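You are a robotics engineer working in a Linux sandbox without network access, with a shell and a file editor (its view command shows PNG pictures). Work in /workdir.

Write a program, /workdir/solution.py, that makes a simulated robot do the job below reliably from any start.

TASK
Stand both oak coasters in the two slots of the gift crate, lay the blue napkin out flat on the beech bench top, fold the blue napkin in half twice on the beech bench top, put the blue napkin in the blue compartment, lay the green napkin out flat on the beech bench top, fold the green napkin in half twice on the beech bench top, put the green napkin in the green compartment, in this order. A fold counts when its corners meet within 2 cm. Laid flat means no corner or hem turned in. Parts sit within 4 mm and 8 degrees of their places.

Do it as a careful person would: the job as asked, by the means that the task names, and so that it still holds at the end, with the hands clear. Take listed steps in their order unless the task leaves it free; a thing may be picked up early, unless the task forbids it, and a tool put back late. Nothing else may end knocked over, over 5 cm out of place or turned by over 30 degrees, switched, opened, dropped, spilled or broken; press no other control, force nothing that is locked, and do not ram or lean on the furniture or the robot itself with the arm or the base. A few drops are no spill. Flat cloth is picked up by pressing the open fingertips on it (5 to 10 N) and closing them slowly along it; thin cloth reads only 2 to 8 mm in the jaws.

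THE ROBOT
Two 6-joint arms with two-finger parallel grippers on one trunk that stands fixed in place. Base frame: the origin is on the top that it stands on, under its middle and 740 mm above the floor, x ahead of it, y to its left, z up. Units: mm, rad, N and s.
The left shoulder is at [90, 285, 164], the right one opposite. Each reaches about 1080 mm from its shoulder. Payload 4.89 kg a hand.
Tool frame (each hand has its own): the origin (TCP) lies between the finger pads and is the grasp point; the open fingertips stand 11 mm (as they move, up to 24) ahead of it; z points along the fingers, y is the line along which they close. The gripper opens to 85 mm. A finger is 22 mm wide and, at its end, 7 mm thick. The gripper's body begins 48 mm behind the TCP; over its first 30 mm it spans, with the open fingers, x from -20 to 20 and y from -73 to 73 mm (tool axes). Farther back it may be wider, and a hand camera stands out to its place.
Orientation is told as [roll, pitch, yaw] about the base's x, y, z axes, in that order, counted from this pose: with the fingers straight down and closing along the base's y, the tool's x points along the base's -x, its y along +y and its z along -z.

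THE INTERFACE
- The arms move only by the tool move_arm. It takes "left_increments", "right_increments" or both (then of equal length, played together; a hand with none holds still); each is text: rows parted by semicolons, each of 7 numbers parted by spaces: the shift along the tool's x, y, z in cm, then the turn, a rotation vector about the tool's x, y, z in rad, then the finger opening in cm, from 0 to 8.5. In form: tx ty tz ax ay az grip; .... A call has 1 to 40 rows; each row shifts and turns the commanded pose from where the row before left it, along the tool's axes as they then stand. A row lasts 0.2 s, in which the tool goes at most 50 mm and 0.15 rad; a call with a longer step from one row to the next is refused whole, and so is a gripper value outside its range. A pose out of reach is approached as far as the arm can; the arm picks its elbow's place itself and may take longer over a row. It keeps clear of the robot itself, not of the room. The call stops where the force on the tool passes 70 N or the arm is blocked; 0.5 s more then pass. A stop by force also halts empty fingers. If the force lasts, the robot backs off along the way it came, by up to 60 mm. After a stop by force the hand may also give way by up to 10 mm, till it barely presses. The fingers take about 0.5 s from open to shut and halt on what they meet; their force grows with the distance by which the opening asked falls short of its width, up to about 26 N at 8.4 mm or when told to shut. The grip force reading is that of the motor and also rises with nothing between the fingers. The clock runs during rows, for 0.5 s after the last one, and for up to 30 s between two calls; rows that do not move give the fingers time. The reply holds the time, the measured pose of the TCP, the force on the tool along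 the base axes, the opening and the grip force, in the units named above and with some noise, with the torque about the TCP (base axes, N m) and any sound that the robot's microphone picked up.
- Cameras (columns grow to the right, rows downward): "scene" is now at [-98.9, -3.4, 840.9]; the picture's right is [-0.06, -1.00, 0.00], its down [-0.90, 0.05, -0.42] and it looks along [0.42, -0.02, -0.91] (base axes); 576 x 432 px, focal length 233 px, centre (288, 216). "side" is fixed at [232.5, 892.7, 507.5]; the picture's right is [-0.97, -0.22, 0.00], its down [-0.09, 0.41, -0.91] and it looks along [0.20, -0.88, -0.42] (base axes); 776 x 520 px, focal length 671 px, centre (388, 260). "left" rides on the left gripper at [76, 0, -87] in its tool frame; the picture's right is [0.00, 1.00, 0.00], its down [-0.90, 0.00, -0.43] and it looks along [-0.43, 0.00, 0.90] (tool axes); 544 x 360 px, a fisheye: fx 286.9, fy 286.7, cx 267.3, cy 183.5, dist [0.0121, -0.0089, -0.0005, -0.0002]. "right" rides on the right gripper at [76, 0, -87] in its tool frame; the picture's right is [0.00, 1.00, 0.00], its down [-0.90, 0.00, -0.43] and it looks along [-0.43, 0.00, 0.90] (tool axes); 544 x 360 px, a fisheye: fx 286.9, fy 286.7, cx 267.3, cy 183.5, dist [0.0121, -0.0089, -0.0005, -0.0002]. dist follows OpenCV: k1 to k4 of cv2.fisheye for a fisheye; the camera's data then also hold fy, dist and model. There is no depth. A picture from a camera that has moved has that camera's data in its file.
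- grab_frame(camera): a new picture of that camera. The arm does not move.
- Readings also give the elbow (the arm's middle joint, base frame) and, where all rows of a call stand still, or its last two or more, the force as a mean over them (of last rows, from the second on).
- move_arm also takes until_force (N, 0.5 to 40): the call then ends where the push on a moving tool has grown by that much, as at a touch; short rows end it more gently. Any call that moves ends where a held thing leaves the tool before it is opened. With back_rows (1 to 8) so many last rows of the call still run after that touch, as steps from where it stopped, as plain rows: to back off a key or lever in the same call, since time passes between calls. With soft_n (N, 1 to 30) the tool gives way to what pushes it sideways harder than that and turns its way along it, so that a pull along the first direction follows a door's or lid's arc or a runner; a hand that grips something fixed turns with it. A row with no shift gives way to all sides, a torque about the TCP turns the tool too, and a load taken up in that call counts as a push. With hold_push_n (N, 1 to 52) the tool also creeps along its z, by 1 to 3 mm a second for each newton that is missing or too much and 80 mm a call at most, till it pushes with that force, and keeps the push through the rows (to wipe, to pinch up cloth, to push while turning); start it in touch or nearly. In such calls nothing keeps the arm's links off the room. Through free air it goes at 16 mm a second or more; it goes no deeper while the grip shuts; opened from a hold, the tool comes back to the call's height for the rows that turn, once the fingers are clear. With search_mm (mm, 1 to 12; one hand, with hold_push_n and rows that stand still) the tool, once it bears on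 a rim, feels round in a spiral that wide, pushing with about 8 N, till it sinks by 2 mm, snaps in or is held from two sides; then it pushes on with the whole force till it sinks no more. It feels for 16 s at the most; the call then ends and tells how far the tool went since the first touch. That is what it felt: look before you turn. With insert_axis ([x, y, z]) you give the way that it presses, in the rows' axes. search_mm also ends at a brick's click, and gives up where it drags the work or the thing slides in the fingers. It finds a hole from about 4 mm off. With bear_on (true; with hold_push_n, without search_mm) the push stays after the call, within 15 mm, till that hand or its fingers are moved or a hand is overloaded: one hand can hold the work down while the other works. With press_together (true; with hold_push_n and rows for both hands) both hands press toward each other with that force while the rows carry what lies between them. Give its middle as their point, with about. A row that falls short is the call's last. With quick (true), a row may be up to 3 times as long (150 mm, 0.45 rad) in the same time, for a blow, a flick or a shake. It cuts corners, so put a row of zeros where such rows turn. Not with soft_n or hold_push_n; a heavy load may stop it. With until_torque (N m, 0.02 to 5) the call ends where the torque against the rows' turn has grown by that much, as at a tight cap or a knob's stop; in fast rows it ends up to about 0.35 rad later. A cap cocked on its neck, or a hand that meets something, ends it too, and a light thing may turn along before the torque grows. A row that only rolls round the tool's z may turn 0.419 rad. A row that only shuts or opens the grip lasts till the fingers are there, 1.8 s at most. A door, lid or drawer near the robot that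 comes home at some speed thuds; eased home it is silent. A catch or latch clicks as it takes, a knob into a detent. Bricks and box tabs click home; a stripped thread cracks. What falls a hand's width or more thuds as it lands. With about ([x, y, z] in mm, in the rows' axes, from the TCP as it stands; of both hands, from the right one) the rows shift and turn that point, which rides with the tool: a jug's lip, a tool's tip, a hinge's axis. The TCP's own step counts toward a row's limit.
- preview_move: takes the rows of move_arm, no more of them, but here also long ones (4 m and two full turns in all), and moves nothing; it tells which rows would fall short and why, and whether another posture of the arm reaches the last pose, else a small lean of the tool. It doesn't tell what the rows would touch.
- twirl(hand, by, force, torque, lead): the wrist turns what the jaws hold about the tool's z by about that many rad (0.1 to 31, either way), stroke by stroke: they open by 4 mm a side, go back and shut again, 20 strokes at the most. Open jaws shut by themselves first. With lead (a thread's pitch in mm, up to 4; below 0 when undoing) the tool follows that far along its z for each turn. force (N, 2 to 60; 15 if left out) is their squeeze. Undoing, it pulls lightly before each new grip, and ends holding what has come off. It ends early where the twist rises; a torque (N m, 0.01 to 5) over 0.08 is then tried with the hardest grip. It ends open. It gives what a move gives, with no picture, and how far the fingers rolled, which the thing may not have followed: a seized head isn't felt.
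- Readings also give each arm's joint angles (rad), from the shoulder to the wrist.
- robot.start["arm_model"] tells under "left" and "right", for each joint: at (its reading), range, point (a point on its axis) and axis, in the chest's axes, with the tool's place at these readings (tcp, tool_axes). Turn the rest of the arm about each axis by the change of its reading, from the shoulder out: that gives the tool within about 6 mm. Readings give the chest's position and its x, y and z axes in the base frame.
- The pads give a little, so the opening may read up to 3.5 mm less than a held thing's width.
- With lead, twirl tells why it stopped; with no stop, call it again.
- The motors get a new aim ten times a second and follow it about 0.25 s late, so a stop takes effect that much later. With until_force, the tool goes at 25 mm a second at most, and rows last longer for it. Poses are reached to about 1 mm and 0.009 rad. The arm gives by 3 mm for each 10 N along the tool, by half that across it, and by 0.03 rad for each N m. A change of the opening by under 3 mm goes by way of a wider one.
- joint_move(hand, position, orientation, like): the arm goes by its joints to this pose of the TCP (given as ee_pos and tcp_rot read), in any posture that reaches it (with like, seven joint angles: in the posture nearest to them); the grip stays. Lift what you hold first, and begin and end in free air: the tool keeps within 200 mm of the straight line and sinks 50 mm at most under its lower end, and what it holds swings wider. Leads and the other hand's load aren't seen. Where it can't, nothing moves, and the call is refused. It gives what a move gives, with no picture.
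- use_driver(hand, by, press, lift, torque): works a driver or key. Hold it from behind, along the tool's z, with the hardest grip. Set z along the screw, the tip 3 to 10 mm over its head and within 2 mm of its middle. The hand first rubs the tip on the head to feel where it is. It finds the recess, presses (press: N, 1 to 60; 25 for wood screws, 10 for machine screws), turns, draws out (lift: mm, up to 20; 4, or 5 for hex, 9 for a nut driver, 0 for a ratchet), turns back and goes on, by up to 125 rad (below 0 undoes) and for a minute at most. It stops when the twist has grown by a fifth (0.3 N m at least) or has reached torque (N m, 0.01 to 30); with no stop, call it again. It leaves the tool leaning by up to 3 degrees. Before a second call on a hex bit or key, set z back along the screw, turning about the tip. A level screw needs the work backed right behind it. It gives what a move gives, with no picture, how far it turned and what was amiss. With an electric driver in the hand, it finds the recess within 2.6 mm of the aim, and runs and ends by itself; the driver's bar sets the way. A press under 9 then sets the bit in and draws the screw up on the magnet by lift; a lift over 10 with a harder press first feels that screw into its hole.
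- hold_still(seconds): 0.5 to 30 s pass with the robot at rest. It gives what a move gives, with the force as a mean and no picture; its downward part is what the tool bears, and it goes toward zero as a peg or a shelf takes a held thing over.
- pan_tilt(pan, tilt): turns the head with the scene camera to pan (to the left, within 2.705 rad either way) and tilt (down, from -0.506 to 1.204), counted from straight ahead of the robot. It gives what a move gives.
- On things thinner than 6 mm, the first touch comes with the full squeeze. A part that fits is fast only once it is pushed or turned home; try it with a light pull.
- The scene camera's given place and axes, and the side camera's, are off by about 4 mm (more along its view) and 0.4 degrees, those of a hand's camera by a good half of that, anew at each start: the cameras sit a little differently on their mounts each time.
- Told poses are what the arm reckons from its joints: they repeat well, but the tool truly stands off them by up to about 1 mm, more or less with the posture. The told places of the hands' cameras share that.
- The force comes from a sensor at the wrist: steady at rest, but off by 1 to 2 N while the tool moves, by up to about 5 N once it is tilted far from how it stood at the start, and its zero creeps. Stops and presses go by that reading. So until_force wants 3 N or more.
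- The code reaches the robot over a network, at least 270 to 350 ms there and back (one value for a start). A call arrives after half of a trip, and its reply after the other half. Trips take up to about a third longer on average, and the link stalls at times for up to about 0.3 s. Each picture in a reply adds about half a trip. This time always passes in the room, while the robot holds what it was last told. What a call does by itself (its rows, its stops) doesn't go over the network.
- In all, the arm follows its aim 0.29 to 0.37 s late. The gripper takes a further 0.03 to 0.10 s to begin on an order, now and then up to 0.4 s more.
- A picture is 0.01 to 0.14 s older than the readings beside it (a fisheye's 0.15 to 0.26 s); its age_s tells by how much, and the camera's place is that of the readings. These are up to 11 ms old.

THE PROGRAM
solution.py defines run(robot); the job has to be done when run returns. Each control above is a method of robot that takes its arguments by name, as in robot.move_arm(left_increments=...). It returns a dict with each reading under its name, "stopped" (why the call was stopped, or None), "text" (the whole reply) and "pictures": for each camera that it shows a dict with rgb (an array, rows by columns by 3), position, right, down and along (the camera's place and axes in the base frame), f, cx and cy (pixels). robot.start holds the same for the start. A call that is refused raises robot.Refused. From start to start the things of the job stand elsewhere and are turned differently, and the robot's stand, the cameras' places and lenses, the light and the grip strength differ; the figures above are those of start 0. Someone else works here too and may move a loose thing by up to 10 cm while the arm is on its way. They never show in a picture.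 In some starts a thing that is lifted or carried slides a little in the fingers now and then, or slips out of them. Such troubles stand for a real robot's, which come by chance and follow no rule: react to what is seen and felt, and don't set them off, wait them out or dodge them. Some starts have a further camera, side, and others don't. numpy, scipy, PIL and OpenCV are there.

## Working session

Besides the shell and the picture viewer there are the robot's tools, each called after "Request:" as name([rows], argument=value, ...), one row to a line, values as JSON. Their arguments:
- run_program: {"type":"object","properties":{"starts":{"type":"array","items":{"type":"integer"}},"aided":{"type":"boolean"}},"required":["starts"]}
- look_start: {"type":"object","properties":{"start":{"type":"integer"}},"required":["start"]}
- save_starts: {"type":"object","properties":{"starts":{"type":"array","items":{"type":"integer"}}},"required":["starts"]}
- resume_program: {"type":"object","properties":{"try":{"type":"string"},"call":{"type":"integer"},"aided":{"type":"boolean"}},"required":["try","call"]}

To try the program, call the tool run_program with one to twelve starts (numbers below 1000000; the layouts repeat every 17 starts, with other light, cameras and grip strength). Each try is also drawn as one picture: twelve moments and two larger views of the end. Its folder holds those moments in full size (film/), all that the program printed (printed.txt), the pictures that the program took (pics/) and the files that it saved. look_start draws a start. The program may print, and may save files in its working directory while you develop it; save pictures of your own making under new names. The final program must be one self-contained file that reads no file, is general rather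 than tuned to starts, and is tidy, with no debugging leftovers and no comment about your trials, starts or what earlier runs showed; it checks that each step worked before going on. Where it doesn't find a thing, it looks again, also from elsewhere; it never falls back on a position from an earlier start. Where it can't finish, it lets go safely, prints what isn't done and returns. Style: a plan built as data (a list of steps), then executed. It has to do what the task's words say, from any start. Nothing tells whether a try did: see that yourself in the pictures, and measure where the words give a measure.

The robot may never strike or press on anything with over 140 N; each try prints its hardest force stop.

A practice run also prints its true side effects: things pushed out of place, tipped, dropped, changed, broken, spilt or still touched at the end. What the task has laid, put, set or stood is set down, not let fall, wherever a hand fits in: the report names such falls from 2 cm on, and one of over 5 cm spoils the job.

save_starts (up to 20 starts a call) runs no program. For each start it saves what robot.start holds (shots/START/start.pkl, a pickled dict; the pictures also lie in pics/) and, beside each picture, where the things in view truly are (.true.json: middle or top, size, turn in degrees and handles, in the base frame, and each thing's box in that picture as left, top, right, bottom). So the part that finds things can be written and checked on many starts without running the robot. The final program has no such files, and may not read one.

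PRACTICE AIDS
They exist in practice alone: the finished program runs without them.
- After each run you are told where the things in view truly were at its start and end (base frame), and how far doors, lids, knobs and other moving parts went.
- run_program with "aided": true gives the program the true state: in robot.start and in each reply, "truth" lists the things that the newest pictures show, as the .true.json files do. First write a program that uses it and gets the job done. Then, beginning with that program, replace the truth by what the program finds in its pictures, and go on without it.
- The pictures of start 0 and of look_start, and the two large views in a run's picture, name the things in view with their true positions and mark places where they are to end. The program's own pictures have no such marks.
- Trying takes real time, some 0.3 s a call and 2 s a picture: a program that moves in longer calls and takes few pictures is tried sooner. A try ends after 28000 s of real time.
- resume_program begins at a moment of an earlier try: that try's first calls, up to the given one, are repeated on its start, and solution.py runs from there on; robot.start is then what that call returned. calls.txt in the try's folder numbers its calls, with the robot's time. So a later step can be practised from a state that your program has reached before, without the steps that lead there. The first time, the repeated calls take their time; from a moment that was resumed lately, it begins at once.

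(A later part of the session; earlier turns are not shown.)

```bash
cd /workdir; cat src/sight.py; cat solution.py
```

```text
import cv2
import numpy as np
from scipy import ndimage
from geo import *
from motion import *

SIDE = 250.0


def unit(v):
    return v / max(np.linalg.norm(v), 1e-9)


def heading(angle):
    return np.array([np.cos(angle), np.sin(angle)])


def bearing(v):
    return float(np.arctan2(v[1], v[0]))


def cross(a, b):
    return a[..., 0] * b[..., 1] - a[..., 1] * b[..., 0]


def nearest_angle(angle, middle, period=2 * np.pi):
    return (angle - middle + period / 2) % period - period / 2 + middle


def colour_mask(view, colour, zoom=2):
    """Where a picture, enlarged by zoom, shows blue or green."""
    smooth = cv2.GaussianBlur(view.rgb.astype(np.float32), (0, 0), 0.7)
    r, g, b = cv2.split(cv2.resize(smooth, None, fx=zoom, fy=zoom, interpolation=cv2.INTER_LINEAR))
    if colour == "blue":
        mask = (b > 1.1 * r + 4) & (b > 1.03 * g + 2)
    else:
        mask = (g > r + 2) & (g > 1.12 * b + 3)
    return cv2.morphologyEx(mask.astype(np.uint8), cv2.MORPH_OPEN, np.ones((3, 3), np.uint8))


class Corner:
    """A convex corner of an outline: its tip, the way inward, its angle and how far it is from a crisp one."""

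    def __init__(self, index, tip, inward, angle, flaw):
        self.index, self.tip, self.inward, self.angle, self.flaw = index, tip, inward, angle, flaw

    def doubt(self):
        return abs(np.degrees(self.angle) - 88) / 12 + self.flaw / 2.5


class Outline:
    """The edge of a cloth on the bench, counter-clockwise in steps of 2 mm."""

    def __init__(self, points):
        if cross(points, np.roll(points, -1, 0)).sum() < 0:
            points = points[::-1]
        ring = np.vstack([points, points[:1]])
        for _ in range(2):
            ring[:-1] = (np.roll(ring[:-1], 1, 0) + ring[:-1] + np.roll(ring[:-1], -1, 0)) / 3
            ring[-1] = ring[0]
        way = np.r_[0, np.cumsum(np.linalg.norm(np.diff(ring, axis=0), axis=1))]
        marks = np.arange(0, way[-1], 2.0)
        self.points = np.stack([np.interp(marks, way, ring[:, k]) for k in range(2)], 1)
        moments = cv2.moments(self.points.astype(np.float32))
        self.area = moments["m00"]
        self.middle = np.array([moments["m10"], moments["m01"]]) / max(self.area, 1e-9)

    def stretch(self, first, last):
        count = len(self.points)
        return self.points[(first + np.arange((last - first) % count + 1)) % count]

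    def depth(self, point):
        """How far a point lies inside (negative: outside)."""
        return cv2.pointPolygonTest(self.points.astype(np.float32), (float(point[0]), float(point[1])), True)

    def box(self):
        """The corners of the smallest rectangle round it, counter-clockwise."""
        corners = cv2.boxPoints(cv2.minAreaRect(self.points.astype(np.float32))).astype(float)
        return corners if cross(corners[1] - corners[0], corners[2] - corners[1]) > 0 else corners[::-1]

    def quad(self):
        """The corners, counter-clockwise, where lines through its four sides meet."""
        corners = self.box()
        for _ in range(2):
            lines = []
            for a, b in zip(corners, np.roll(corners, -1, 0)):
                length = np.linalg.norm(b - a)
                along, off = (self.points - a) @ unit(b - a) / length, cross(unit(b - a), self.points - a)
                side = (along > 0.14) & (along < 0.86) & (off < 35)
                if side.sum() < 8:
                    return corners
                lines.append(fit_line(self.points[side])[:2])
            corners = np.array([meeting(*lines[k - 1], *lines[k]) for k in range(4)])
        return corners

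    def corners(self, reach=16):
        p, count = self.points, len(self.points)
        back, on = np.roll(p, 9, 0) - p, np.roll(p, -9, 0) - p
        angles = np.arctan2(cross(on, back), (on * back).sum(1)) % (2 * np.pi)
        found = []
        for i in np.nonzero(angles < np.radians(145))[0]:
            if angles[i] > angles[np.arange(i - 8, i + 9) % count].min():
                continue
            arms = [fit_line(self.stretch(i - reach, i - 3)[::-1]), fit_line(self.stretch(i + 3, i + reach))]
            (a, u, rough_a), (b, v, rough_b) = arms
            if abs(cross(u, v)) < 0.2:
                continue
            meet = meeting(a, u, b, v)
            blunt = np.linalg.norm(self.stretch(i - 4, i + 4) - meet, axis=1).min()
            found.append(Corner(i, meet if blunt < 6 else p[i], unit(u + v), np.arccos(np.clip(u @ v, -1, 1)),
                                max(blunt - 2, 0) + 2 * (rough_a + rough_b)))
        return found

    def hems(self):
        """Pairs of corners that a whole straight hem joins, the surest first."""
        corners, pairs = self.corners(), []
        for a in corners:
            for b in corners:
                length = np.linalg.norm(b.tip - a.tip)
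                if a is b or not SIDE - 30 < length < SIDE + 15:
                    continue
                along = (b.tip - a.tip) / length
                bow = np.abs(cross(along, self.stretch(a.index, b.index) - a.tip)).max()
                doubt = a.doubt() + b.doubt() + bow / 8 + abs(length - SIDE) / 10
                pairs.append((doubt, a, b))
        return sorted(pairs, key=lambda pair: pair[0])


def meeting(a, u, b, v):
    """Where the line through a along u meets that through b along v."""
    return a + u * cross(b - a, v) / (cross(u, v) or 1e-9)


def side_lengths(corners):
    return np.linalg.norm(np.roll(corners, -1, 0) - corners, axis=1)


def fit_line(points):
    """A point on the best line, its direction from first to last point, and the scatter about it."""
    middle = points.mean(0)
    _, spread, axes = np.linalg.svd(points - middle, full_matrices=False)
    return middle, axes[0] * np.sign(axes[0] @ (points[-1] - points[0]) + 1e-9), spread[1] / np.sqrt(len(points))


def patches(view, colour, z, smallest=2500):
    """Outlines of all patches of a colour, taken to lie at height z."""
    contours, _ = cv2.findContours(colour_mask(view, colour), cv2.RETR_EXTERNAL, cv2.CHAIN_APPROX_NONE)
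    found = []
    for contour in contours:
        if len(contour) > 40:
            points = view.on_level((contour[:, 0] - 0.5) / 2, z)[:, :2]
            if np.abs(points).max() < 1200:
                found.append(Outline(points))
    return [outline for outline in found if outline.area > smallest]


def silhouette(view, backdrop, colour):
    """Where a hanging napkin may be: its colour, or, as grazing light bleaches it, a change from the backdrop."""
    rows, columns = np.indices(view.rgb.shape[:2])
    source = backdrop.project(view.pos + 1500 * view.rays(np.stack([columns, rows], -1))).astype(np.float32)
    before = cv2.remap(backdrop.rgb, source, None, cv2.INTER_LINEAR, borderMode=cv2.BORDER_REPLICATE)
    before, now = (np.log(cv2.GaussianBlur(rgb.astype(np.float32), (0, 0), 0.7) + 12) for rgb in (before, view.rgb))
    coloured = colour_mask(view, colour, zoom=1) > 0
    now -= np.median((now - before)[~coloured & (before.max(-1) < np.log(250))], axis=0)
    near = np.ones((3, 3), np.uint8)
    change = np.maximum(cv2.erode(before, near) - now, now - cv2.dilate(before, near)).max(-1)
    changed = (change > 0.16) & (ndimage.distance_transform_edt(~coloured) < 45)
    mask = cv2.morphologyEx((changed | coloured).astype(np.uint8), cv2.MORPH_CLOSE, np.ones((5, 7), np.uint8))
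    return cv2.dilate(mask, np.ones((3, 9), np.uint8))


def carve(shots, cell=3.0):
    """The body that all silhouettes allow, from the hold and in axes that turn with the holding hand."""
    span, drops = np.arange(-135, 136, cell), np.arange(90, 360, cell)
    grid = np.stack(np.meshgrid(span, span, -drops, indexing="ij"), -1)
    points = grid.reshape(-1, 3)
    left, misses = np.arange(len(points)), np.zeros(len(points), int)
    for view, mask, hold, yaw in shots:
        spin = Rotation.from_euler("z", yaw).as_matrix()
        pixels = np.round(view.project(hold + points[left] @ spin.T)).astype(int)
        pixels = np.clip(pixels, 0, np.array(mask.shape[::-1]) - 1)
        misses[left] += mask[pixels[:, 1], pixels[:, 0]] == 0
        left = left[misses[left] < 1]
    labels, count = ndimage.label((misses < 1).reshape(grid.shape[:3]), np.ones((3, 3, 3)))
    if count == 0:
        return points[:0]
    return points[labels.ravel() == 1 + np.bincount(labels.ravel())[1:].argmax()]
import sys,os; sys.path.insert(0,'/workdir/src')
from dev import *
from cloth import *
import traceback
def measure(o):
    q=o.quad(); gaps=np.array([-o.depth(c) for c in q])
    log('area %.0f'%o.area,'quad',q.round().tolist(),'sides',side_lengths(q),'gaps',gaps)
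    return q,gaps
def run(robot):
    A=Hands(robot); st=start_no()
    colour,h=('green','left') if st%4 else ('blue','right')
    VAR.update(lean=[0.02,0.05,0.08][st%3],press=[7,14][st//3%2])
    if st%2==0: VAR['tips']=[(48,np.pi/2),(48,0.0),(30,np.pi/2),(14,np.pi/2),(20,0.0)]
    log(VAR,colour)
    cy=thing(A.reply,'plywood gift crate')[0]['centre'][1]
    N=Napkin(A,colour,cy)
    c=np.array(nap(A.reply,colour)['centre'])
    A.route({h:Pose([c[0]-20,c[1],230],turned(0,0.2),85),OTHER[h]:N.parked(OTHER[h])})
    v=snap(A,h,'heap')
    o=min(patches(v,colour,8),key=lambda o:np.linalg.norm(o.middle-c[:2]))
    try:
        N.shake_out(o,[h]); smoothed=False
        for k in range(7):
            o=N.survey('left','laid%d'%k)
            q,gaps=measure(o)
            if A.reply['t']>210: break
            if side_lengths(q).min()>215 and o.area>0.85*SIDE**2:
                if side_lengths(q).min()>240 and gaps.max()<10:
                    N.fold_once(q)
                    q,_=measure(N.survey('left','fold1',5))
                    N.fold_again(q)
                    q,_=measure(N.survey('left','fold2',10))
                    N.put_away(q,np.array([475,cy+(108 if colour=='green' else -108)]))
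                    A.route({'left':Pose([500,cy+(108 if colour=='green' else -108),230],turned(0,0.3),85),'right':N.parked('right').but(by=[0,-100,0])})
                    snap(A,'left','end'); N.say('end',[])
                    break
                if gaps.max()>=10 and not smoothed:
                    for c in q[gaps>=10]: N.smooth(c,unit(q.mean(0)-c))
                    smoothed=True
                else:
                    a,b=facing(q,heading(np.pi/2))[:2]; N.lay_flat(a,b,24); smoothed=False
                continue
            hems=o.hems()
            log('hems',[(round(float(d),1),a.tip.round().tolist(),b.tip.round().tolist()) for d,a,b in hems[:3]])
            hems=[x for x in hems if hem_grips(x[1].tip,x[2].tip)['left'].yaw>-2.3]
            if hems and hems[0][0]<7: N.lay_flat(hems[0][1].tip,hems[0][2].tip)
            else: N.shake_out(o)
    except Exception:
        log(traceback.format_exc()[-400:])
```

```bash
cd /workdir; cat src/cloth.py
```

```text
import numpy as np
from sight import *
from dev import log, show, snap, nap, thing

OUTWARD = {"left": 1.0, "right": -1.0}
OTHER = {"left": "right", "right": "left"}
TIP = 24.0
VAR = {}


def tip_ahead(opening):
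    """How far the fingertips stand ahead of the TCP."""
    return np.sqrt(56.8 ** 2 - (opening / 2 - 5.4) ** 2) - 32.0


def yaw_of(pose):
    return bearing(-pose.axes[:, 0])


def eased(count):
    t = np.linspace(0, 1, count + 1)[1:]
    return t * t * (3 - 2 * t)


class Hands(Arms):
    def yaw(self, hand):
        """The tool's yaw, unwrapped to lie within the wrist's range."""
        return nearest_angle(yaw_of(self.aim[hand]), self.mid_yaw(hand, self.aim[hand].pos))

    @staticmethod
    def mid_yaw(hand, pos):
        """The yaw at which the last wrist joint is in the middle of its range, with the tool upright at pos."""
        out = OUTWARD[hand]
        reach = np.array(pos[:2]) - [60.0, 420.0 * out]
        return bearing(reach) + out * np.arcsin(min(127.0 / np.linalg.norm(reach), 1.0))

    def glide(self, goals, yaws=None, step=45.0, turn=0.14, via=None, **options):
        """One move that starts and ends gently; yaws gives the way round for tools that turn far."""
        tracks = self.tracks(goals, yaws, step, turn)
        return self.play(tracks, **options)

    def tracks(self, goals, yaws=None, step=45.0, turn=0.14, start=None):
        start = start or self.aim
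        spins, count = {}, 2
        for hand, goal in goals.items():
            first = nearest_angle(yaw_of(start[hand]), self.mid_yaw(hand, start[hand].pos))
            last = nearest_angle(yaw_of(goal), self.mid_yaw(hand, goal.pos))
            level = goal.but(axes=Rotation.from_euler("z", first - last).as_matrix() @ goal.axes)
            spins[hand] = (level, last - first)
            angle = np.hypot(last - first, np.linalg.norm(turn_between(start[hand].axes, level.axes)))
            count = max(count, np.linalg.norm(goal.pos - start[hand].pos) / step, angle / turn)
        parts = ramp(count)
        return {hand: [spun(start[hand].toward(level, t), spin * t) for t in parts]
                for hand, (level, spin) in spins.items()}

    def route(self, *legs, step=45.0, turn=0.14, **options):
        hands = [hand for hand in HANDS if any(hand in leg for leg in legs)]
        last, whole = dict(self.aim), {hand: [] for hand in hands}
        for leg in legs:
            part = self.tracks({hand: leg.get(hand, last[hand]) for hand in hands}, None, step, turn, last)
            for hand in hands:
                whole[hand] += part[hand]
                last[hand] = part[hand][-1]
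        return self.play(whole, **options)


def spun(pose, angle):
    return pose.but(axes=Rotation.from_euler("z", angle).as_matrix() @ pose.axes)


def ramp(rows):
    """Parts of a way, for a move that speeds up and slows down and needs so many rows at full speed."""
    speeds = np.ones(int(np.ceil(rows)) + 1)
    speeds[[0, -1]] = 0.5
    return np.cumsum(speeds) / speeds.sum()


class Grip:
    """A place to pinch: the point between the fingertips, the way into the cloth and the tool's yaw."""

    def __init__(self, point, inward, yaw):
        self.point, self.inward, self.yaw = point, inward, yaw


def on_bench(point, height, yaw, opening, way=None, lean=0.0):
    """The pose with the fingertips' middle at a point; with lean, the finger on the side of way stands lower."""
    axes = turned(yaw)
    if lean:
        axes = Rotation.from_rotvec(lean * np.cross(UP, np.r_[way, 0])).as_matrix() @ axes
    return Pose(np.r_[point, height] - axes[:, 2] * tip_ahead(opening), axes, opening)


def hem_grips(a, b, inset=16.0, depth=10.0):
    """Grips for both hands near the ends of the edge a to b, which has the cloth on its left."""
    along = unit(b - a)
    inward = np.array([-along[1], along[0]])
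    ends = [a + along * inset + inward * depth, b - along * inset + inward * depth]
    yaw = nearest_angle(bearing(along), -1.17, np.pi)
    if heading(yaw) @ along < 0:
        ends.reverse()
    return {hand: Grip(end, inward, yaw) for hand, end in zip(HANDS, ends)}


def facing(corners, way):
    """The corners in an order that begins with the two of the side facing that way."""
    return np.roll(corners, -int(np.argmax((corners + np.roll(corners, -1, 0)) @ way)), 0)


class Napkin:
    def __init__(self, arms, colour, crate_y):
        self.arms, self.colour, self.crate_y = arms, colour, crate_y
        self.backdrops = {}

    def say(self, tag, hands=HANDS):
        show(self.arms, tag, self.colour, hands)

    def parked(self, hand):
        return Pose([330, 290 * OUTWARD[hand], 300], turned(-0.8 * OUTWARD[hand]), 85)

    def survey(self, hand, tag, z=2.0):
        arms = self.arms
        arms.route({hand: Pose([290, -25, 275], turned(0, 0.3), 85), OTHER[hand]: self.parked(OTHER[hand])})
        view = snap(arms, hand, tag)
        found = [o for o in patches(view, self.colour, z) if o.middle[0] < 390 and abs(o.middle[1]) < 280]
        self.say(tag, [])
        return max(found, key=lambda o: o.area) if found else None

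    def pinch(self, grips, opening=45.0, slide=1.0, above=4.0, lean=0.0, press=7.0):
        """Presses the open fingertips on the cloth and shuts them; with slide, the inner one keeps its place."""
        arms = self.arms

        def at(height, gap=opening):
            return {h: on_bench(g.point + g.inward * slide * (opening - gap) / 2, height, g.yaw, gap, -g.inward, lean)
                    for h, g in grips.items()}

        arms.route(at(95), at(above + 14))
        arms.move(at(above), step=7)
        gaps = [opening] * 3 + list(np.linspace(opening, 0, 8)) + [0, 0]
        arms.play({h: [at(above, gap)[h].but(by=turned(g.yaw)[:, 0] * 0.6 * (i % 2)) for i, gap in enumerate(gaps)]
                   for h, g in grips.items()}, hold_push_n=press)
        self.say("pinched", grips)
        return all(arms.opening(h) > 0.3 for h in grips)

    def best_tip(self, outline, hands):
        """The hand and the grip for the most corner-like tip of the outline."""
        best = None
        for corner in outline.corners():
            for hand in hands:
                for rank, (inset, turn) in enumerate(VAR.get("tips", [(14, np.pi / 2), (20, 0.0)])):
                    point = corner.tip + corner.inward * inset
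                    yaw = nearest_angle(bearing(corner.inward) + turn, self.arms.mid_yaw(hand, point), np.pi)
                    axes = turned(yaw)
                    feet = [point + axes[:2, 0] * a + axes[:2, 1] * b for a in (-12, 12) for b in (-31, 31)]
                    clear = min(max(abs(f[0] - 475) - 90, abs(f[1] - self.crate_y) - 198) for f in feet)
                    if clear < 5 or np.linalg.norm(point - [60, 420 * OUTWARD[hand]]) < 265 or point[0] < 75:
                        continue
                    cost = corner.doubt() + 0.5 * rank - OUTWARD[hand] * point[1] / 2000
                    if best is None or cost < best[0]:
                        best = (cost, hand, Grip(point, corner.inward, yaw))
        log("pick", best[1], best[2].point, best[2].inward, round(best[2].yaw, 2))
        return best[1:]

    def hang_pose(self, holder, yaw):
        return Pose([345.0, 160.0 * OUTWARD[holder], 540.0], turned(yaw), 0)

    def lookout(self, taker):
        place = self.hang_pose(OTHER[taker], 0).pos[:2]
        yaw = -1.08 * OUTWARD[taker]
        return Pose([*(place - 175 * heading(yaw)), 315], turned(yaw, -1.15), 85)

    def halfway(self, taker):
        look = self.lookout(taker)
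        return Pose([330, 150 * OUTWARD[taker], 310], turned(yaw_of(look), -0.5), 85)

    def fingertips(self, hand):
        pose = self.arms.measured(hand)
        return pose.pos + pose.axes[:, 2] * TIP

    def note_backdrop(self, holder):
        arms, taker = self.arms, OTHER[holder]
        if taker not in self.backdrops:
            high = self.hang_pose(holder, 0).but(grip=85)
            arms.route({holder: high, taker: self.halfway(taker)}, {taker: self.lookout(taker)})
            self.backdrops[taker] = snap(arms, taker, "backdrop")
            arms.route({taker: self.halfway(taker)}, {taker: self.parked(taker)})

    def hang(self, holder):
        """Holds the napkin up in front of the other hand."""
        arms, taker = self.arms, OTHER[holder]
        now = arms.aim[holder]
        middle = arms.mid_yaw(holder, self.hang_pose(holder, 0).pos)
        high = self.hang_pose(holder, np.clip(arms.yaw(holder), middle - 2.7, middle + 2.7))
        arms.route({holder: now.but(z=380)}, {holder: high, taker: self.halfway(taker)}, {taker: self.lookout(taker)})
        self.say("hang")

    def scan(self, holder):
        arms, taker = self.arms, OTHER[holder]
        shots = []
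        first, middle = arms.yaw(holder), arms.mid_yaw(holder, arms.aim[holder].pos)
        way = 1.0 if first < middle else -1.0
        for k in range(6):
            if k:
                arms.route({holder: arms.aim[holder].but(axes=turned(first + way * k * np.pi / 6))}, turn=0.14)
            view = snap(arms, taker, "scan%d" % k)
            mask = silhouette(view, self.backdrops[taker], self.colour)
            shots.append((view, mask, self.fingertips(holder), yaw_of(arms.measured(holder))))
        return carve(shots)

    def take(self, holder, body, bite=25.0):
        """The other hand takes the hanging napkin by a hem, well above its lowest tip."""
        arms, taker = self.arms, OTHER[holder]
        low = body[:, 2].min()
        rise = float(np.clip(-low - 205, 50, 80))
        tip = body[body[:, 2] < low + 6]
        tip = tip[np.linalg.norm(tip - tip[tip[:, 2].argmin()], axis=1) < 25].mean(0)
        def layer(r):
            return body[(np.abs(body[:, 2] - low - r) < 4.5) & (np.linalg.norm(body[:, :2] - tip[:2], axis=1) < 1.2 * r + 15), :2]
        cut = layer(rise)
        _, axis, _ = fit_line(layer(40))
        spine = tip[:2] * (1 + rise / low)
        look = self.lookout(taker)
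        ahead = heading(yaw_of(look))
        middle, now = arms.mid_yaw(holder, arms.aim[holder].pos), arms.yaw(holder)
        options = []
        for out in (axis, -axis):
            reach = (cut - spine) @ out
            edge = cut[reach > reach.max() - bite].mean(0)
            edge += out * (reach.max() - 4 - (edge - spine) @ out)
            yaw = nearest_angle(bearing(-ahead) - bearing(out), middle)
            cost = abs(yaw - now) * 4 - min(reach.max(), 65) + 1000 * (abs(yaw - middle) > 2.9)
            options.append((cost, yaw, edge - out * bite, reach.max()))
        _, yaw, spot, reach = min(options, key=lambda o: o[0])
        log("take: length %.0f tip" % -low, tip, "reach", np.array([o[3] for o in options]), "spot", spot, "yaw %.2f" % yaw)
        t = nap(arms.reply, self.colour)
        log("   true corners in holder frame", ((np.array(t["own_corners"]) - self.fingertips(holder)) @ Rotation.from_euler("z", now).as_matrix()).round().tolist())
        hold = arms.aim[holder].but(axes=turned(yaw))
        target = hold.pos - TIP * UP + Rotation.from_euler("z", yaw).as_matrix() @ np.r_[spot, low + rise]
        grip = look.but(pos=target - look.axes[:, 2] * (TIP - 4))
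        ready = grip.but(by=-np.r_[ahead, 0] * ((grip.pos - look.pos)[:2] @ ahead))
        arms.route({holder: hold, taker: ready})
        arms.route({taker: grip}, step=25)
        snap(arms, taker, "reach")
        arms.go(taker, grip.but(grip=0))
        self.say("taken")
        return arms.opening(taker) > 0.3

    def draw_taut(self, most):
        """Moves the hands apart till the cloth between them pulls."""
        arms = self.arms
        out = unit((arms.aim["left"].pos - arms.aim["right"].pos) * [1, 1, 0])
        arms.move({h: arms.aim[h].but(by=out * OUTWARD[h] * most / 2) for h in HANDS}, step=3, until_force=3)
        self.say("taut")

    def spread(self, holder):
        """Brings both hands level and draws the napkin taut between them."""
        arms, taker = self.arms, OTHER[holder]
        span = np.linalg.norm(self.fingertips(holder) - self.fingertips(taker)) - 30
        swing = -np.pi / 2 * OUTWARD[taker] - yaw_of(self.lookout(taker))
        places = {h: [372, 20 * OUTWARD[holder] + span / 2 * OUTWARD[h], 320] for h in HANDS}
        middle = arms.mid_yaw(holder, places[holder])
        yaws = {holder: np.clip(arms.yaw(holder) + swing, middle - 2.5, middle + 2.5), taker: -np.pi / 2 * OUTWARD[taker]}
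        arms.route({h: Pose(places[h], turned(yaws[h]), 0) for h in HANDS}, step=35, turn=0.12)
        self.draw_taut(90)

    def lay(self, way, travel, drop):
        """Draws the napkin that hangs by drop from both hands on to the bench."""
        arms = self.arms
        start = dict(arms.aim)

        def at(gone, height):
            return {h: start[h].but(by=np.r_[way * gone, 0], z=height + TIP) for h in HANDS}

        arms.route(at(0, drop + 25), step=35)
        arms.move(at(12, drop), at(65, drop - 20), at(travel - 25, 35), at(travel, 8), step=18)
        self.say("down")

    def release(self, hands, way, level, stroke=50.0, opening=32.0, lean=0.0):
        """Lets go, and strokes the edge that stood in the jaws down along way with the trailing finger."""
        arms = self.arms
        start = {h: (self.arms.aim[h].pos[:2] + self.arms.aim[h].axes[:2, 2] * TIP, yaw_of(arms.aim[h])) for h in hands}

        def at(gone, height, gap=opening, tilt=0.0):
            return {h: on_bench(p + way * gone, level + height, yaw, gap, -way, tilt) for h, (p, yaw) in start.items()}

        arms.move(at(1, 8, 12), at(2, 8, 24), at(4, 7), at(14, 5, tilt=lean / 2), at(stroke, 4, tilt=lean),
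                  at(stroke - 2, 30, tilt=lean), step=9)
        arms.route(at(stroke - 25, 100, 50))
        self.say("released", [])

    def shake_out(self, outline, hands=HANDS):
        arms = self.arms
        holder, grip = self.best_tip(outline, hands)
        taker = OTHER[holder]
        self.note_backdrop(holder)
        arms.route({taker: self.parked(taker)})
        if not self.pinch({holder: grip}, slide=0, above=6):
            arms.route({holder: arms.aim[holder].but(z=150, grip=85)})
            return False
        self.hang(holder)
        for _ in range(3):
            body = self.scan(holder)
            if not len(body):
                log("LOST")
                return False
            if self.take(holder, body):
                self.spread(holder)
                self.lay(heading(np.pi), 235, 200)
                self.release(HANDS, heading(np.pi), 0, stroke=35)
                return True
            log("MISSED")
            arms.route({taker: self.lookout(taker)})
        return False

    def lay_flat(self, a, b, inset=16.0):
        arms = self.arms
        grips = hem_grips(a, b, inset)
        if not self.pinch(grips):
            log("HEM PINCH FAILED")
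        half = np.linalg.norm(grips["left"].point - grips["right"].point) / 2 - 4
        middle, yaw = sum(g.point + g.inward * 50 for g in grips.values()) / 2, grips["left"].yaw

        def at(part, z):
            angle, centre = yaw * (1 - part), middle + (np.array([225, 160]) - middle) * part ** 2
            return {h: Pose([*(centre - OUTWARD[h] * half * heading(angle)), z], turned(angle), 0) for h in HANDS}

        arms.route(at(0, 270), step=35)
        arms.move(*[at(part, 290) for part in ramp(max(abs(yaw) / 0.13, 6))])
        self.draw_taut(36)
        self.lay(heading(-np.pi / 2), 293, SIDE - 32)
        self.release(HANDS, heading(-np.pi / 2), 0)

    def smooth(self, corner, inward):
        """Pins the napkin near a corner with one finger and strokes the corner outward with the other."""
        arms = self.arms
        hand = "left" if corner[1] > -60 else "right"
        yaw = nearest_angle(bearing(inward) + np.pi / 2, 0, np.pi)

        def at(height, gap):
            return on_bench(corner + inward * (60 - gap / 2), height, yaw, gap, inward, 0.025)

        arms.route({hand: at(95, 8), OTHER[hand]: self.parked(OTHER[hand])}, {hand: at(16, 8)})
        arms.go(hand, at(3, 8), step=7)
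        arms.play({hand: [at(3, gap).but(by=turned(yaw)[:, 0] * 0.6 * (i % 2))
                          for i, gap in enumerate([8, 8, 8, *np.linspace(8, 56, 9), 56])]}, hold_push_n=4)
        self.say("smoothed", [hand])
        arms.route({hand: arms.aim[hand].but(z=120)}, step=30)

    def turn_over(self, grips, goals, level, **release):
        """Carries the held edge in an arc till the grips are over their goals, and lets go."""
        arms = self.arms
        start = {h: g.point + g.inward * 22 for h, g in grips.items()}
        way = unit(sum(goals[h].point - start[h] for h in grips))
        arc = []
        for angle in np.linspace(0, np.pi, 17)[1:]:
            part = 0.3 * (1 - np.cos(angle)) + 0.4 * angle / np.pi
            height = 70 * np.sin(angle) ** 0.9 + (level + 8) * angle / np.pi
            arc.append({h: on_bench(start[h] + (goals[h].point - start[h]) * part, height,
                                    g.yaw + (nearest_angle(goals[h].yaw, g.yaw, np.pi) - g.yaw) * part, 0)
                        for h, g in grips.items()})
        arms.move(*arc, step=30)
        self.say("folded", grips)
        self.release(list(grips), way, level, **release)

    def fold_once(self, corners):
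        a, b, c, d = facing(corners, heading(-np.pi / 2))
        grips, goals = hem_grips(a, b), hem_grips(c, d, depth=32.0)
        if not self.pinch(grips):
            log("FOLD PINCH FAILED")
        self.turn_over(grips, goals, 2.0)

    def fold_again(self, corners):
        a, b, c, d = facing(corners, heading(0))
        grips, goals = hem_grips(a, b, 17), hem_grips(c, d, 17, depth=32.0)
        grips["right"].yaw += np.pi
        if not self.pinch(grips, above=6, lean=VAR.get("lean", 0.04), press=VAR.get("press", 7)):
            log("FOLD2 PINCH FAILED")
        for h in HANDS:
            snap(self.arms, h, "grip2")
        self.turn_over(grips, goals, 6.0, stroke=42, opening=22, lean=0.12)

    def put_away(self, corners, centre):
        arms = self.arms
        a, b, c, d = facing(corners, heading(0))
        inward = unit(c + d - a - b)
        hand = "left" if centre[1] > 0 else "right"
        yaw = nearest_angle(bearing(inward), np.pi, 2 * np.pi) - np.pi + np.pi / 2 * (-1 if self.colour == "green" else 1)
        arms.route({OTHER[hand]: self.parked(OTHER[hand])})
        if not self.pinch({hand: Grip((a + b) / 2 + inward * 12, inward, yaw)}, opening=50, above=8, lean=0.06):
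            log("PACKET PINCH FAILED")
        snap(arms, hand, "grip3")
        end = np.pi / 2 * np.sign(yaw)

        def at(x, height):
            return {hand: on_bench(centre + [x, 0], height, end, 0)}

        arms.route({hand: arms.aim[hand].but(by=[-25, 0, 60])}, {hand: arms.aim[hand].but(by=[-40, 0, 190])}, at(-55, 190), step=30)
        self.say("carried", [hand])
        snap(arms, "scene", "carried")
        arms.move(at(-55, 108), at(-40, 92), at(15, 45), at(30, 22), step=12)
        self.say("in", [hand])
        self.release([hand], heading(0), 14, stroke=18, opening=26)
```

Request:
run_program(starts=[0,1,2,3,4,5], aided=true)

```text
start 0: the program ran to its end; ended at 244 s after 95 calls; force stops 0; side effects: none; picture: runs/011_start0/film.png
truly, at the start (base frame, mm): oak coaster middle [540.0, 388.0, 53.0], turned -8.0 degrees; oak coaster middle [548.0, 444.0, 53.0], turned -8.0 degrees; blue napkin middle [455.0, -278.0, 21.0], its own corners [[453.0, -302.0, 1.0], [529.0, -297.0, 2.0], [520.0, -264.0, 9.0], [360.0, -245.0, 1.0]], 23% lying open; beech bench top top [325.0, -25.0, 0.0], turned -90.0 degrees; blue compartment top [475.0, -133.0, 6.0], turned 0.0 degrees; green napkin middle [506.0, 271.0, 20.0], its own corners [[511.0, 256.0, 1.0], [576.0, 297.0, 19.0], [560.0, 266.0, 42.0], [428.0, 247.0, 6.0]], 19% lying open; green compartment top [475.0, 83.0, 6.0], turned 0.0 degrees; light switch rocker middle [735.0, 300.0, 403.0], turned to 7.0 degrees (shut -7.0, open 7.0); coaster holder middle [544.0, 416.0, 12.0], turned -8.0 degrees; plywood gift crate middle [475.0, -25.0, 18.0], turned 0.0 degrees; door lever middle [772.0, 712.0, 281.0], turned to -0.0 degrees (shut 0.0, open 40.0); folded teal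 t-shirt middle [522.0, -516.0, 30.0], turned -89.0 degrees; yellow t-shirt middle [270.0, 400.0, 33.0], its own corners (two of the hem, then the upper outer ends) [[306.0, 487.0, 2.0], [178.0, 386.0, 2.0], [253.0, 363.0, 1.0], [357.0, 439.0, 1.0]], the middle of its top edge [317.0, 330.0, 10.0], 21% lying open; folded teal t-shirt middle [525.0, -514.0, 10.0], turned -91.0 degrees
truly, at the end (base frame, mm): oak coaster middle [540.0, 388.0, 53.0], turned -8.0 degrees; oak coaster middle [548.0, 444.0, 53.0], turned -8.0 degrees; blue napkin middle [234.0, -48.0, 2.0], its own corners [[102.0, -146.0, 1.0], [346.0, -165.0, 1.0], [369.0, 70.0, 1.0], [122.0, 82.0, 1.0]], 93% lying open; beech bench top top [325.0, -25.0, 0.0], turned -90.0 degrees; blue compartment top [475.0, -133.0, 6.0], turned 0.0 degrees; green napkin middle [506.0, 271.0, 20.0], its own corners [[511.0, 256.0, 1.0], [576.0, 297.0, 19.0], [560.0, 266.0, 42.0], [428.0, 247.0, 6.0]], 19% lying open; green compartment top [475.0, 83.0, 6.0], turned 0.0 degrees; red t-shirt middle [270.0, -451.0, 34.0], its own corners (two of the hem, then the upper outer ends) [[357.0, -486.0, 2.0], [258.0, -359.0, 2.0], [233.0, -434.0, 1.0], [309.0, -537.0, 1.0]], the middle of its top edge [200.0, -497.0, 10.0], 21% lying open; plywood gift crate middle [475.0, -25.0, 18.0], turned 0.0 degrees; folded teal t-shirt middle [522.0, -516.0, 30.0], turned -89.0 degrees; folded teal t-shirt middle [525.0, -514.0, 10.0], turned -91.0 degrees
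truly, parts that move: light switch rocker turns from -7 (shut) to 7 (open) degrees: 7 at the start, 7 to 7 on the way, 7 at the end; door lever turns from 0 (shut) to 40 (open) degrees: -0 at the start, -0 to -0 on the way, -0 at the end

start 1: the program ran to its end; ended at 257 s after 104 calls; force stops 0; side effects: none; picture: runs/011_start1/film.png
truly, at the start (base frame, mm): oak coaster middle [513.0, 430.0, 53.0], turned -33.0 degrees; oak coaster middle [543.0, 476.0, 53.0], turned -33.0 degrees; blue napkin middle [455.0, -279.0, 21.0], its own corners [[453.0, -302.0, 1.0], [528.0, -297.0, 2.0], [520.0, -264.0, 9.0], [360.0, -245.0, 1.0]], 23% lying open; beech bench top top [325.0, -25.0, 0.0], turned -90.0 degrees; blue compartment top [475.0, -133.0, 6.0], turned 0.0 degrees; green napkin middle [490.0, 257.0, 15.0], its own corners [[489.0, 247.0, 1.0], [571.0, 254.0, 7.0], [597.0, 279.0, 1.0], [371.0, 316.0, 2.0]], 35% lying open; green compartment top [475.0, 83.0, 6.0], turned 0.0 degrees; light switch rocker middle [736.0, 300.0, 403.0], turned to 7.0 degrees (shut -7.0, open 7.0); plywood gift crate middle [475.0, -25.0, 18.0], turned 0.0 degrees; coaster holder middle [528.0, 453.0, 12.0], turned -33.0 degrees; door lever middle [772.0, 711.0, 281.0], turned to -0.0 degrees (shut 0.0, open 40.0); yellow t-shirt middle [271.0, 400.0, 33.0], its own corners (two of the hem, then the upper outer ends) [[306.0, 487.0, 2.0], [179.0, 386.0, 2.0], [253.0, 363.0, 1.0], [357.0, 439.0, 1.0]], the middle of its top edge [317.0, 329.0, 10.0], 21% lying open; folded teal t-shirt middle [522.0, -516.0, 30.0], turned -90.0 degrees; folded teal t-shirt middle [525.0, -514.0, 10.0], turned -91.0 degrees
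truly, at the end (base frame, mm): oak coaster middle [513.0, 430.0, 53.0], turned -33.0 degrees; oak coaster middle [543.0, 476.0, 53.0], turned -33.0 degrees; blue napkin middle [455.0, -279.0, 21.0], its own corners [[453.0, -302.0, 1.0], [528.0, -297.0, 2.0], [520.0, -264.0, 9.0], [360.0, -245.0, 1.0]], 23% lying open; beech bench top top [325.0, -25.0, 0.0], turned -90.0 degrees; blue compartment top [475.0, -133.0, 6.0], turned 0.0 degrees; green napkin middle [164.0, 12.0, 4.0], its own corners [[132.0, -158.0, 1.0], [291.0, -32.0, 1.0], [197.0, 176.0, 4.0], [202.0, 58.0, 11.0]], 58% lying open; green compartment top [475.0, 83.0, 6.0], turned 0.0 degrees; red t-shirt middle [270.0, -451.0, 34.0], its own corners (two of the hem, then the upper outer ends) [[357.0, -486.0, 2.0], [258.0, -359.0, 2.0], [233.0, -434.0, 1.0], [309.0, -537.0, 1.0]], the middle of its top edge [200.0, -497.0, 10.0], 21% lying open; plywood gift crate middle [475.0, -25.0, 18.0], turned 0.0 degrees; folded teal t-shirt middle [522.0, -516.0, 30.0], turned -90.0 degrees; folded teal t-shirt middle [525.0, -514.0, 10.0], turned -91.0 degrees
truly, parts that move: light switch rocker turns from -7 (shut) to 7 (open) degrees: 7 at the start, 7 to 7 on the way, 7 at the end; door lever turns from 0 (shut) to 40 (open) degrees: -0 at the start, -0 to -0 on the way, -0 at the end

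start 2: the program ran to its end; ended at 214 s after 88 calls; force stops 0; side effects: none; picture: runs/011_start2/film.png
truly, at the start (base frame, mm): oak coaster middle [637.0, 383.0, 53.0], turned 27.0 degrees; oak coaster middle [612.0, 433.0, 53.0], turned 27.0 degrees; blue napkin middle [455.0, -279.0, 21.0], its own corners [[453.0, -302.0, 1.0], [528.0, -297.0, 2.0], [520.0, -264.0, 9.0], [360.0, -245.0, 1.0]], 23% lying open; beech bench top top [325.0, -25.0, 0.0], turned -90.0 degrees; blue compartment top [475.0, -133.0, 6.0], turned 0.0 degrees; green napkin middle [486.0, 285.0, 21.0], its own corners [[488.0, 272.0, 1.0], [562.0, 284.0, 2.0], [543.0, 269.0, 22.0], [405.0, 280.0, 2.0]], 19% lying open; green compartment top [475.0, 83.0, 6.0], turned 0.0 degrees; light switch rocker middle [736.0, 300.0, 403.0], turned to 7.0 degrees (shut -7.0, open 7.0); coaster holder middle [625.0, 408.0, 12.0], turned 27.0 degrees; plywood gift crate middle [475.0, -25.0, 18.0], turned 0.0 degrees; door lever middle [772.0, 711.0, 281.0], turned to -0.0 degrees (shut 0.0, open 40.0); folded teal t-shirt middle [522.0, -516.0, 30.0], turned -90.0 degrees; folded teal t-shirt middle [525.0, -514.0, 10.0], turned -91.0 degrees; yellow t-shirt middle [271.0, 400.0, 33.0], its own corners (two of the hem, then the upper outer ends) [[306.0, 487.0, 2.0], [179.0, 386.0, 2.0], [253.0, 363.0, 1.0], [357.0, 439.0, 1.0]], the middle of its top edge [317.0, 329.0, 10.0], 21% lying open
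truly, at the end (base frame, mm): oak coaster middle [637.0, 383.0, 53.0], turned 27.0 degrees; oak coaster middle [612.0, 433.0, 53.0], turned 27.0 degrees; blue napkin middle [455.0, -279.0, 21.0], its own corners [[453.0, -302.0, 1.0], [528.0, -297.0, 2.0], [520.0, -264.0, 9.0], [360.0, -245.0, 1.0]], 23% lying open; beech bench top top [325.0, -25.0, 0.0], turned -90.0 degrees; blue compartment top [475.0, -133.0, 6.0], turned 0.0 degrees; green napkin middle [223.0, -48.0, 2.0], its own corners [[352.0, -168.0, 8.0], [346.0, 75.0, 3.0], [97.0, 73.0, 3.0], [103.0, -175.0, 1.0]], 94% lying open; green compartment top [475.0, 83.0, 6.0], turned 0.0 degrees; red t-shirt middle [270.0, -451.0, 34.0], its own corners (two of the hem, then the upper outer ends) [[357.0, -486.0, 2.0], [258.0, -359.0, 2.0], [233.0, -434.0, 1.0], [309.0, -537.0, 1.0]], the middle of its top edge [200.0, -497.0, 10.0], 21% lying open; plywood gift crate middle [475.0, -25.0, 18.0], turned 0.0 degrees; folded teal t-shirt middle [522.0, -516.0, 30.0], turned -90.0 degrees; folded teal t-shirt middle [525.0, -514.0, 10.0], turned -91.0 degrees
truly, parts that move: light switch rocker turns from -7 (shut) to 7 (open) degrees: 7 at the start, 7 to 7 on the way, 7 at the end; door lever turns from 0 (shut) to 40 (open) degrees: -0 at the start, -0 to -0 on the way, -0 at the end

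start 3: the program ran to its end; ended at 279 s after 116 calls; force stops 1, the hardest at 70 N; side effects: none; picture: runs/011_start3/film.png
truly, at the start (base frame, mm): oak coaster middle [473.0, 341.0, 53.0], turned -27.0 degrees; oak coaster middle [498.0, 391.0, 53.0], turned -27.0 degrees; blue napkin middle [455.0, -378.0, 21.0], its own corners [[453.0, -402.0, 1.0], [529.0, -397.0, 2.0], [520.0, -364.0, 9.0], [360.0, -345.0, 1.0]], 23% lying open; beech bench top top [325.0, -125.0, 0.0], turned -90.0 degrees; blue compartment top [475.0, -233.0, 6.0], turned 0.0 degrees; green napkin middle [488.0, 168.0, 20.0], its own corners [[496.0, 161.0, 1.0], [556.0, 159.0, 10.0], [562.0, 140.0, 1.0], [394.0, 210.0, 12.0]], 21% lying open; green compartment top [475.0, -17.0, 6.0], turned 0.0 degrees; light switch rocker middle [735.0, 200.0, 403.0], turned to 7.0 degrees (shut -7.0, open 7.0); folded teal t-shirt middle [522.0, -616.0, 30.0], turned -89.0 degrees; folded teal t-shirt middle [525.0, -614.0, 10.0], turned -91.0 degrees; coaster holder middle [485.0, 366.0, 12.0], turned -27.0 degrees; plywood gift crate middle [475.0, -125.0, 18.0], turned 0.0 degrees; yellow t-shirt middle [270.0, 300.0, 33.0], its own corners (two of the hem, then the upper outer ends) [[306.0, 387.0, 2.0], [179.0, 286.0, 2.0], [253.0, 263.0, 1.0], [357.0, 339.0, 1.0]], the middle of its top edge [317.0, 230.0, 10.0], 21% lying open
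truly, at the end (base frame, mm): oak coaster middle [473.0, 341.0, 53.0], turned -27.0 degrees; oak coaster middle [498.0, 391.0, 53.0], turned -27.0 degrees; blue napkin middle [455.0, -378.0, 21.0], its own corners [[453.0, -402.0, 1.0], [529.0, -397.0, 2.0], [520.0, -364.0, 9.0], [360.0, -345.0, 1.0]], 23% lying open; beech bench top top [325.0, -125.0, 0.0], turned -90.0 degrees; blue compartment top [475.0, -233.0, 6.0], turned 0.0 degrees; green napkin middle [163.0, -13.0, 5.0], its own corners [[305.0, -68.0, 1.0], [127.0, -131.0, 1.0], [74.0, 19.0, 1.0], [191.0, 154.0, 6.0]], 62% lying open; green compartment top [475.0, -17.0, 6.0], turned 0.0 degrees; plywood gift crate middle [475.0, -125.0, 18.0], turned 0.0 degrees; red t-shirt middle [270.0, -551.0, 34.0], its own corners (two of the hem, then the upper outer ends) [[357.0, -586.0, 2.0], [258.0, -459.0, 2.0], [233.0, -534.0, 1.0], [309.0, -637.0, 1.0]], the middle of its top edge [200.0, -597.0, 10.0], 21% lying open; yellow t-shirt middle [270.0, 300.0, 33.0], its own corners (two of the hem, then the upper outer ends) [[306.0, 387.0, 2.0], [179.0, 286.0, 2.0], [253.0, 263.0, 1.0], [357.0, 339.0, 1.0]], the middle of its top edge [317.0, 230.0, 10.0], 21% lying open
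truly, parts that move: light switch rocker turns from -7 (shut) to 7 (open) degrees: 7 at the start, 7 to 7 on the way, 7 at the end

start 4: the program ran to its end; ended at 236 s after 101 calls; force stops 0; side effects: none; picture: runs/011_start4/film.png
truly, at the start (base frame, mm): oak coaster middle [464.0, 424.0, 53.0], turned -15.0 degrees; oak coaster middle [478.0, 478.0, 53.0], turned -15.0 degrees; blue napkin middle [455.0, -278.0, 21.0], its own corners [[453.0, -302.0, 1.0], [529.0, -297.0, 2.0], [520.0, -264.0, 9.0], [360.0, -245.0, 1.0]], 23% lying open; beech bench top top [325.0, -25.0, 0.0], turned -90.0 degrees; blue compartment top [475.0, -133.0, 6.0], turned 0.0 degrees; green napkin middle [470.0, 259.0, 15.0], its own corners [[475.0, 239.0, 1.0], [568.0, 272.0, 12.0], [528.0, 263.0, 48.0], [337.0, 266.0, 1.0]], 31% lying open; green compartment top [475.0, 83.0, 6.0], turned 0.0 degrees; light switch rocker middle [735.0, 300.0, 403.0], turned to 7.0 degrees (shut -7.0, open 7.0); plywood gift crate middle [475.0, -25.0, 18.0], turned 0.0 degrees; coaster holder middle [471.0, 451.0, 12.0], turned -15.0 degrees; yellow t-shirt middle [270.0, 400.0, 33.0], its own corners (two of the hem, then the upper outer ends) [[306.0, 487.0, 2.0], [178.0, 386.0, 2.0], [253.0, 363.0, 1.0], [357.0, 439.0, 1.0]], the middle of its top edge [317.0, 330.0, 10.0], 21% lying open; folded teal t-shirt middle [522.0, -516.0, 30.0], turned -89.0 degrees
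truly, at the end (base frame, mm): oak coaster middle [464.0, 424.0, 53.0], turned -15.0 degrees; oak coaster middle [478.0, 478.0, 53.0], turned -15.0 degrees; blue napkin middle [232.0, -35.0, 2.0], its own corners [[357.0, -153.0, 12.0], [349.0, 87.0, 1.0], [107.0, 86.0, 1.0], [106.0, -157.0, 12.0]], 91% lying open; beech bench top top [325.0, -25.0, 0.0], turned -90.0 degrees; blue compartment top [475.0, -133.0, 6.0], turned 0.0 degrees; green napkin middle [470.0, 259.0, 15.0], its own corners [[475.0, 239.0, 1.0], [568.0, 272.0, 12.0], [528.0, 263.0, 48.0], [337.0, 266.0, 1.0]], 31% lying open; green compartment top [475.0, 83.0, 6.0], turned 0.0 degrees; red t-shirt middle [270.0, -451.0, 34.0], its own corners (two of the hem, then the upper outer ends) [[357.0, -486.0, 2.0], [258.0, -359.0, 2.0], [233.0, -434.0, 1.0], [309.0, -537.0, 1.0]], the middle of its top edge [200.0, -497.0, 10.0], 21% lying open; plywood gift crate middle [475.0, -25.0, 18.0], turned 0.0 degrees; folded teal t-shirt middle [522.0, -516.0, 30.0], turned -89.0 degrees; folded teal t-shirt middle [525.0, -514.0, 10.0], turned -91.0 degrees
truly, parts that move: light switch rocker turns from -7 (shut) to 7 (open) degrees: 7 at the start, 7 to 7 on the way, 7 at the end

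start 5: the program ran to its end; ended at 283 s after 115 calls; force stops 0; side effects: none; picture: runs/011_start5/film.png
truly, at the start (base frame, mm): oak coaster middle [466.0, 464.0, 53.0], turned -16.0 degrees; oak coaster middle [481.0, 518.0, 53.0], turned -16.0 degrees; blue napkin middle [455.0, -229.0, 21.0], its own corners [[453.0, -252.0, 1.0], [528.0, -247.0, 2.0], [520.0, -214.0, 9.0], [360.0, -195.0, 1.0]], 23% lying open; beech bench top top [325.0, 25.0, 0.0], turned -90.0 degrees; blue compartment top [475.0, -83.0, 6.0], turned 0.0 degrees; green napkin middle [491.0, 287.0, 16.0], its own corners [[479.0, 252.0, 1.0], [568.0, 334.0, 1.0], [537.0, 300.0, 23.0], [394.0, 321.0, 1.0]], 29% lying open; green compartment top [475.0, 133.0, 6.0], turned 0.0 degrees; plywood gift crate middle [475.0, 25.0, 18.0], turned 0.0 degrees; yellow t-shirt middle [270.0, 451.0, 33.0], its own corners (two of the hem, then the upper outer ends) [[306.0, 537.0, 2.0], [179.0, 437.0, 2.0], [253.0, 413.0, 1.0], [357.0, 489.0, 1.0]], the middle of its top edge [317.0, 380.0, 11.0], 21% lying open
truly, at the end (base frame, mm): oak coaster middle [466.0, 464.0, 53.0], turned -16.0 degrees; oak coaster middle [481.0, 518.0, 53.0], turned -16.0 degrees; blue napkin middle [455.0, -229.0, 21.0], its own corners [[453.0, -252.0, 1.0], [528.0, -247.0, 2.0], [520.0, -211.0, 6.0], [358.0, -198.0, 1.0]], 23% lying open; beech bench top top [325.0, 25.0, 0.0], turned -90.0 degrees; blue compartment top [475.0, -83.0, 6.0], turned 0.0 degrees; green napkin middle [421.0, 135.0, 14.0], its own corners [[533.0, 198.0, 10.0], [328.0, 194.0, 1.0], [313.0, 185.0, 11.0], [534.0, 169.0, 8.0]], 41% lying open; green compartment top [475.0, 133.0, 6.0], turned 0.0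 degrees; plywood gift crate middle [475.0, 25.0, 18.0], turned 0.0 degrees; red t-shirt middle [270.0, -401.0, 34.0], its own corners (two of the hem, then the upper outer ends) [[357.0, -436.0, 2.0], [258.0, -309.0, 2.0], [233.0, -384.0, 1.0], [309.0, -487.0, 1.0]], the middle of its top edge [200.0, -447.0, 10.0], 21% lying open; folded teal t-shirt middle [522.0, -466.0, 30.0], turned -90.0 degrees; folded teal t-shirt middle [525.0, -464.0, 10.0], turned -91.0 degrees; light switch rocker middle [736.0, 350.0, 403.0], turned to 7.0 degrees (shut -7.0, open 7.0); coaster holder middle [473.0, 491.0, 12.0], turned -16.0 degrees; yellow t-shirt middle [270.0, 451.0, 33.0], its own corners (two of the hem, then the upper outer ends) [[306.0, 537.0, 2.0], [179.0, 437.0, 2.0], [253.0, 413.0, 1.0], [357.0, 489.0, 1.0]], the middle of its top edge [317.0, 380.0, 11.0], 21% lying open
truly, parts that move: light switch rocker turns from -7 (shut) to 7 (open) degrees: 7 at the start, 7 to 7 on the way, 7 at the end
```

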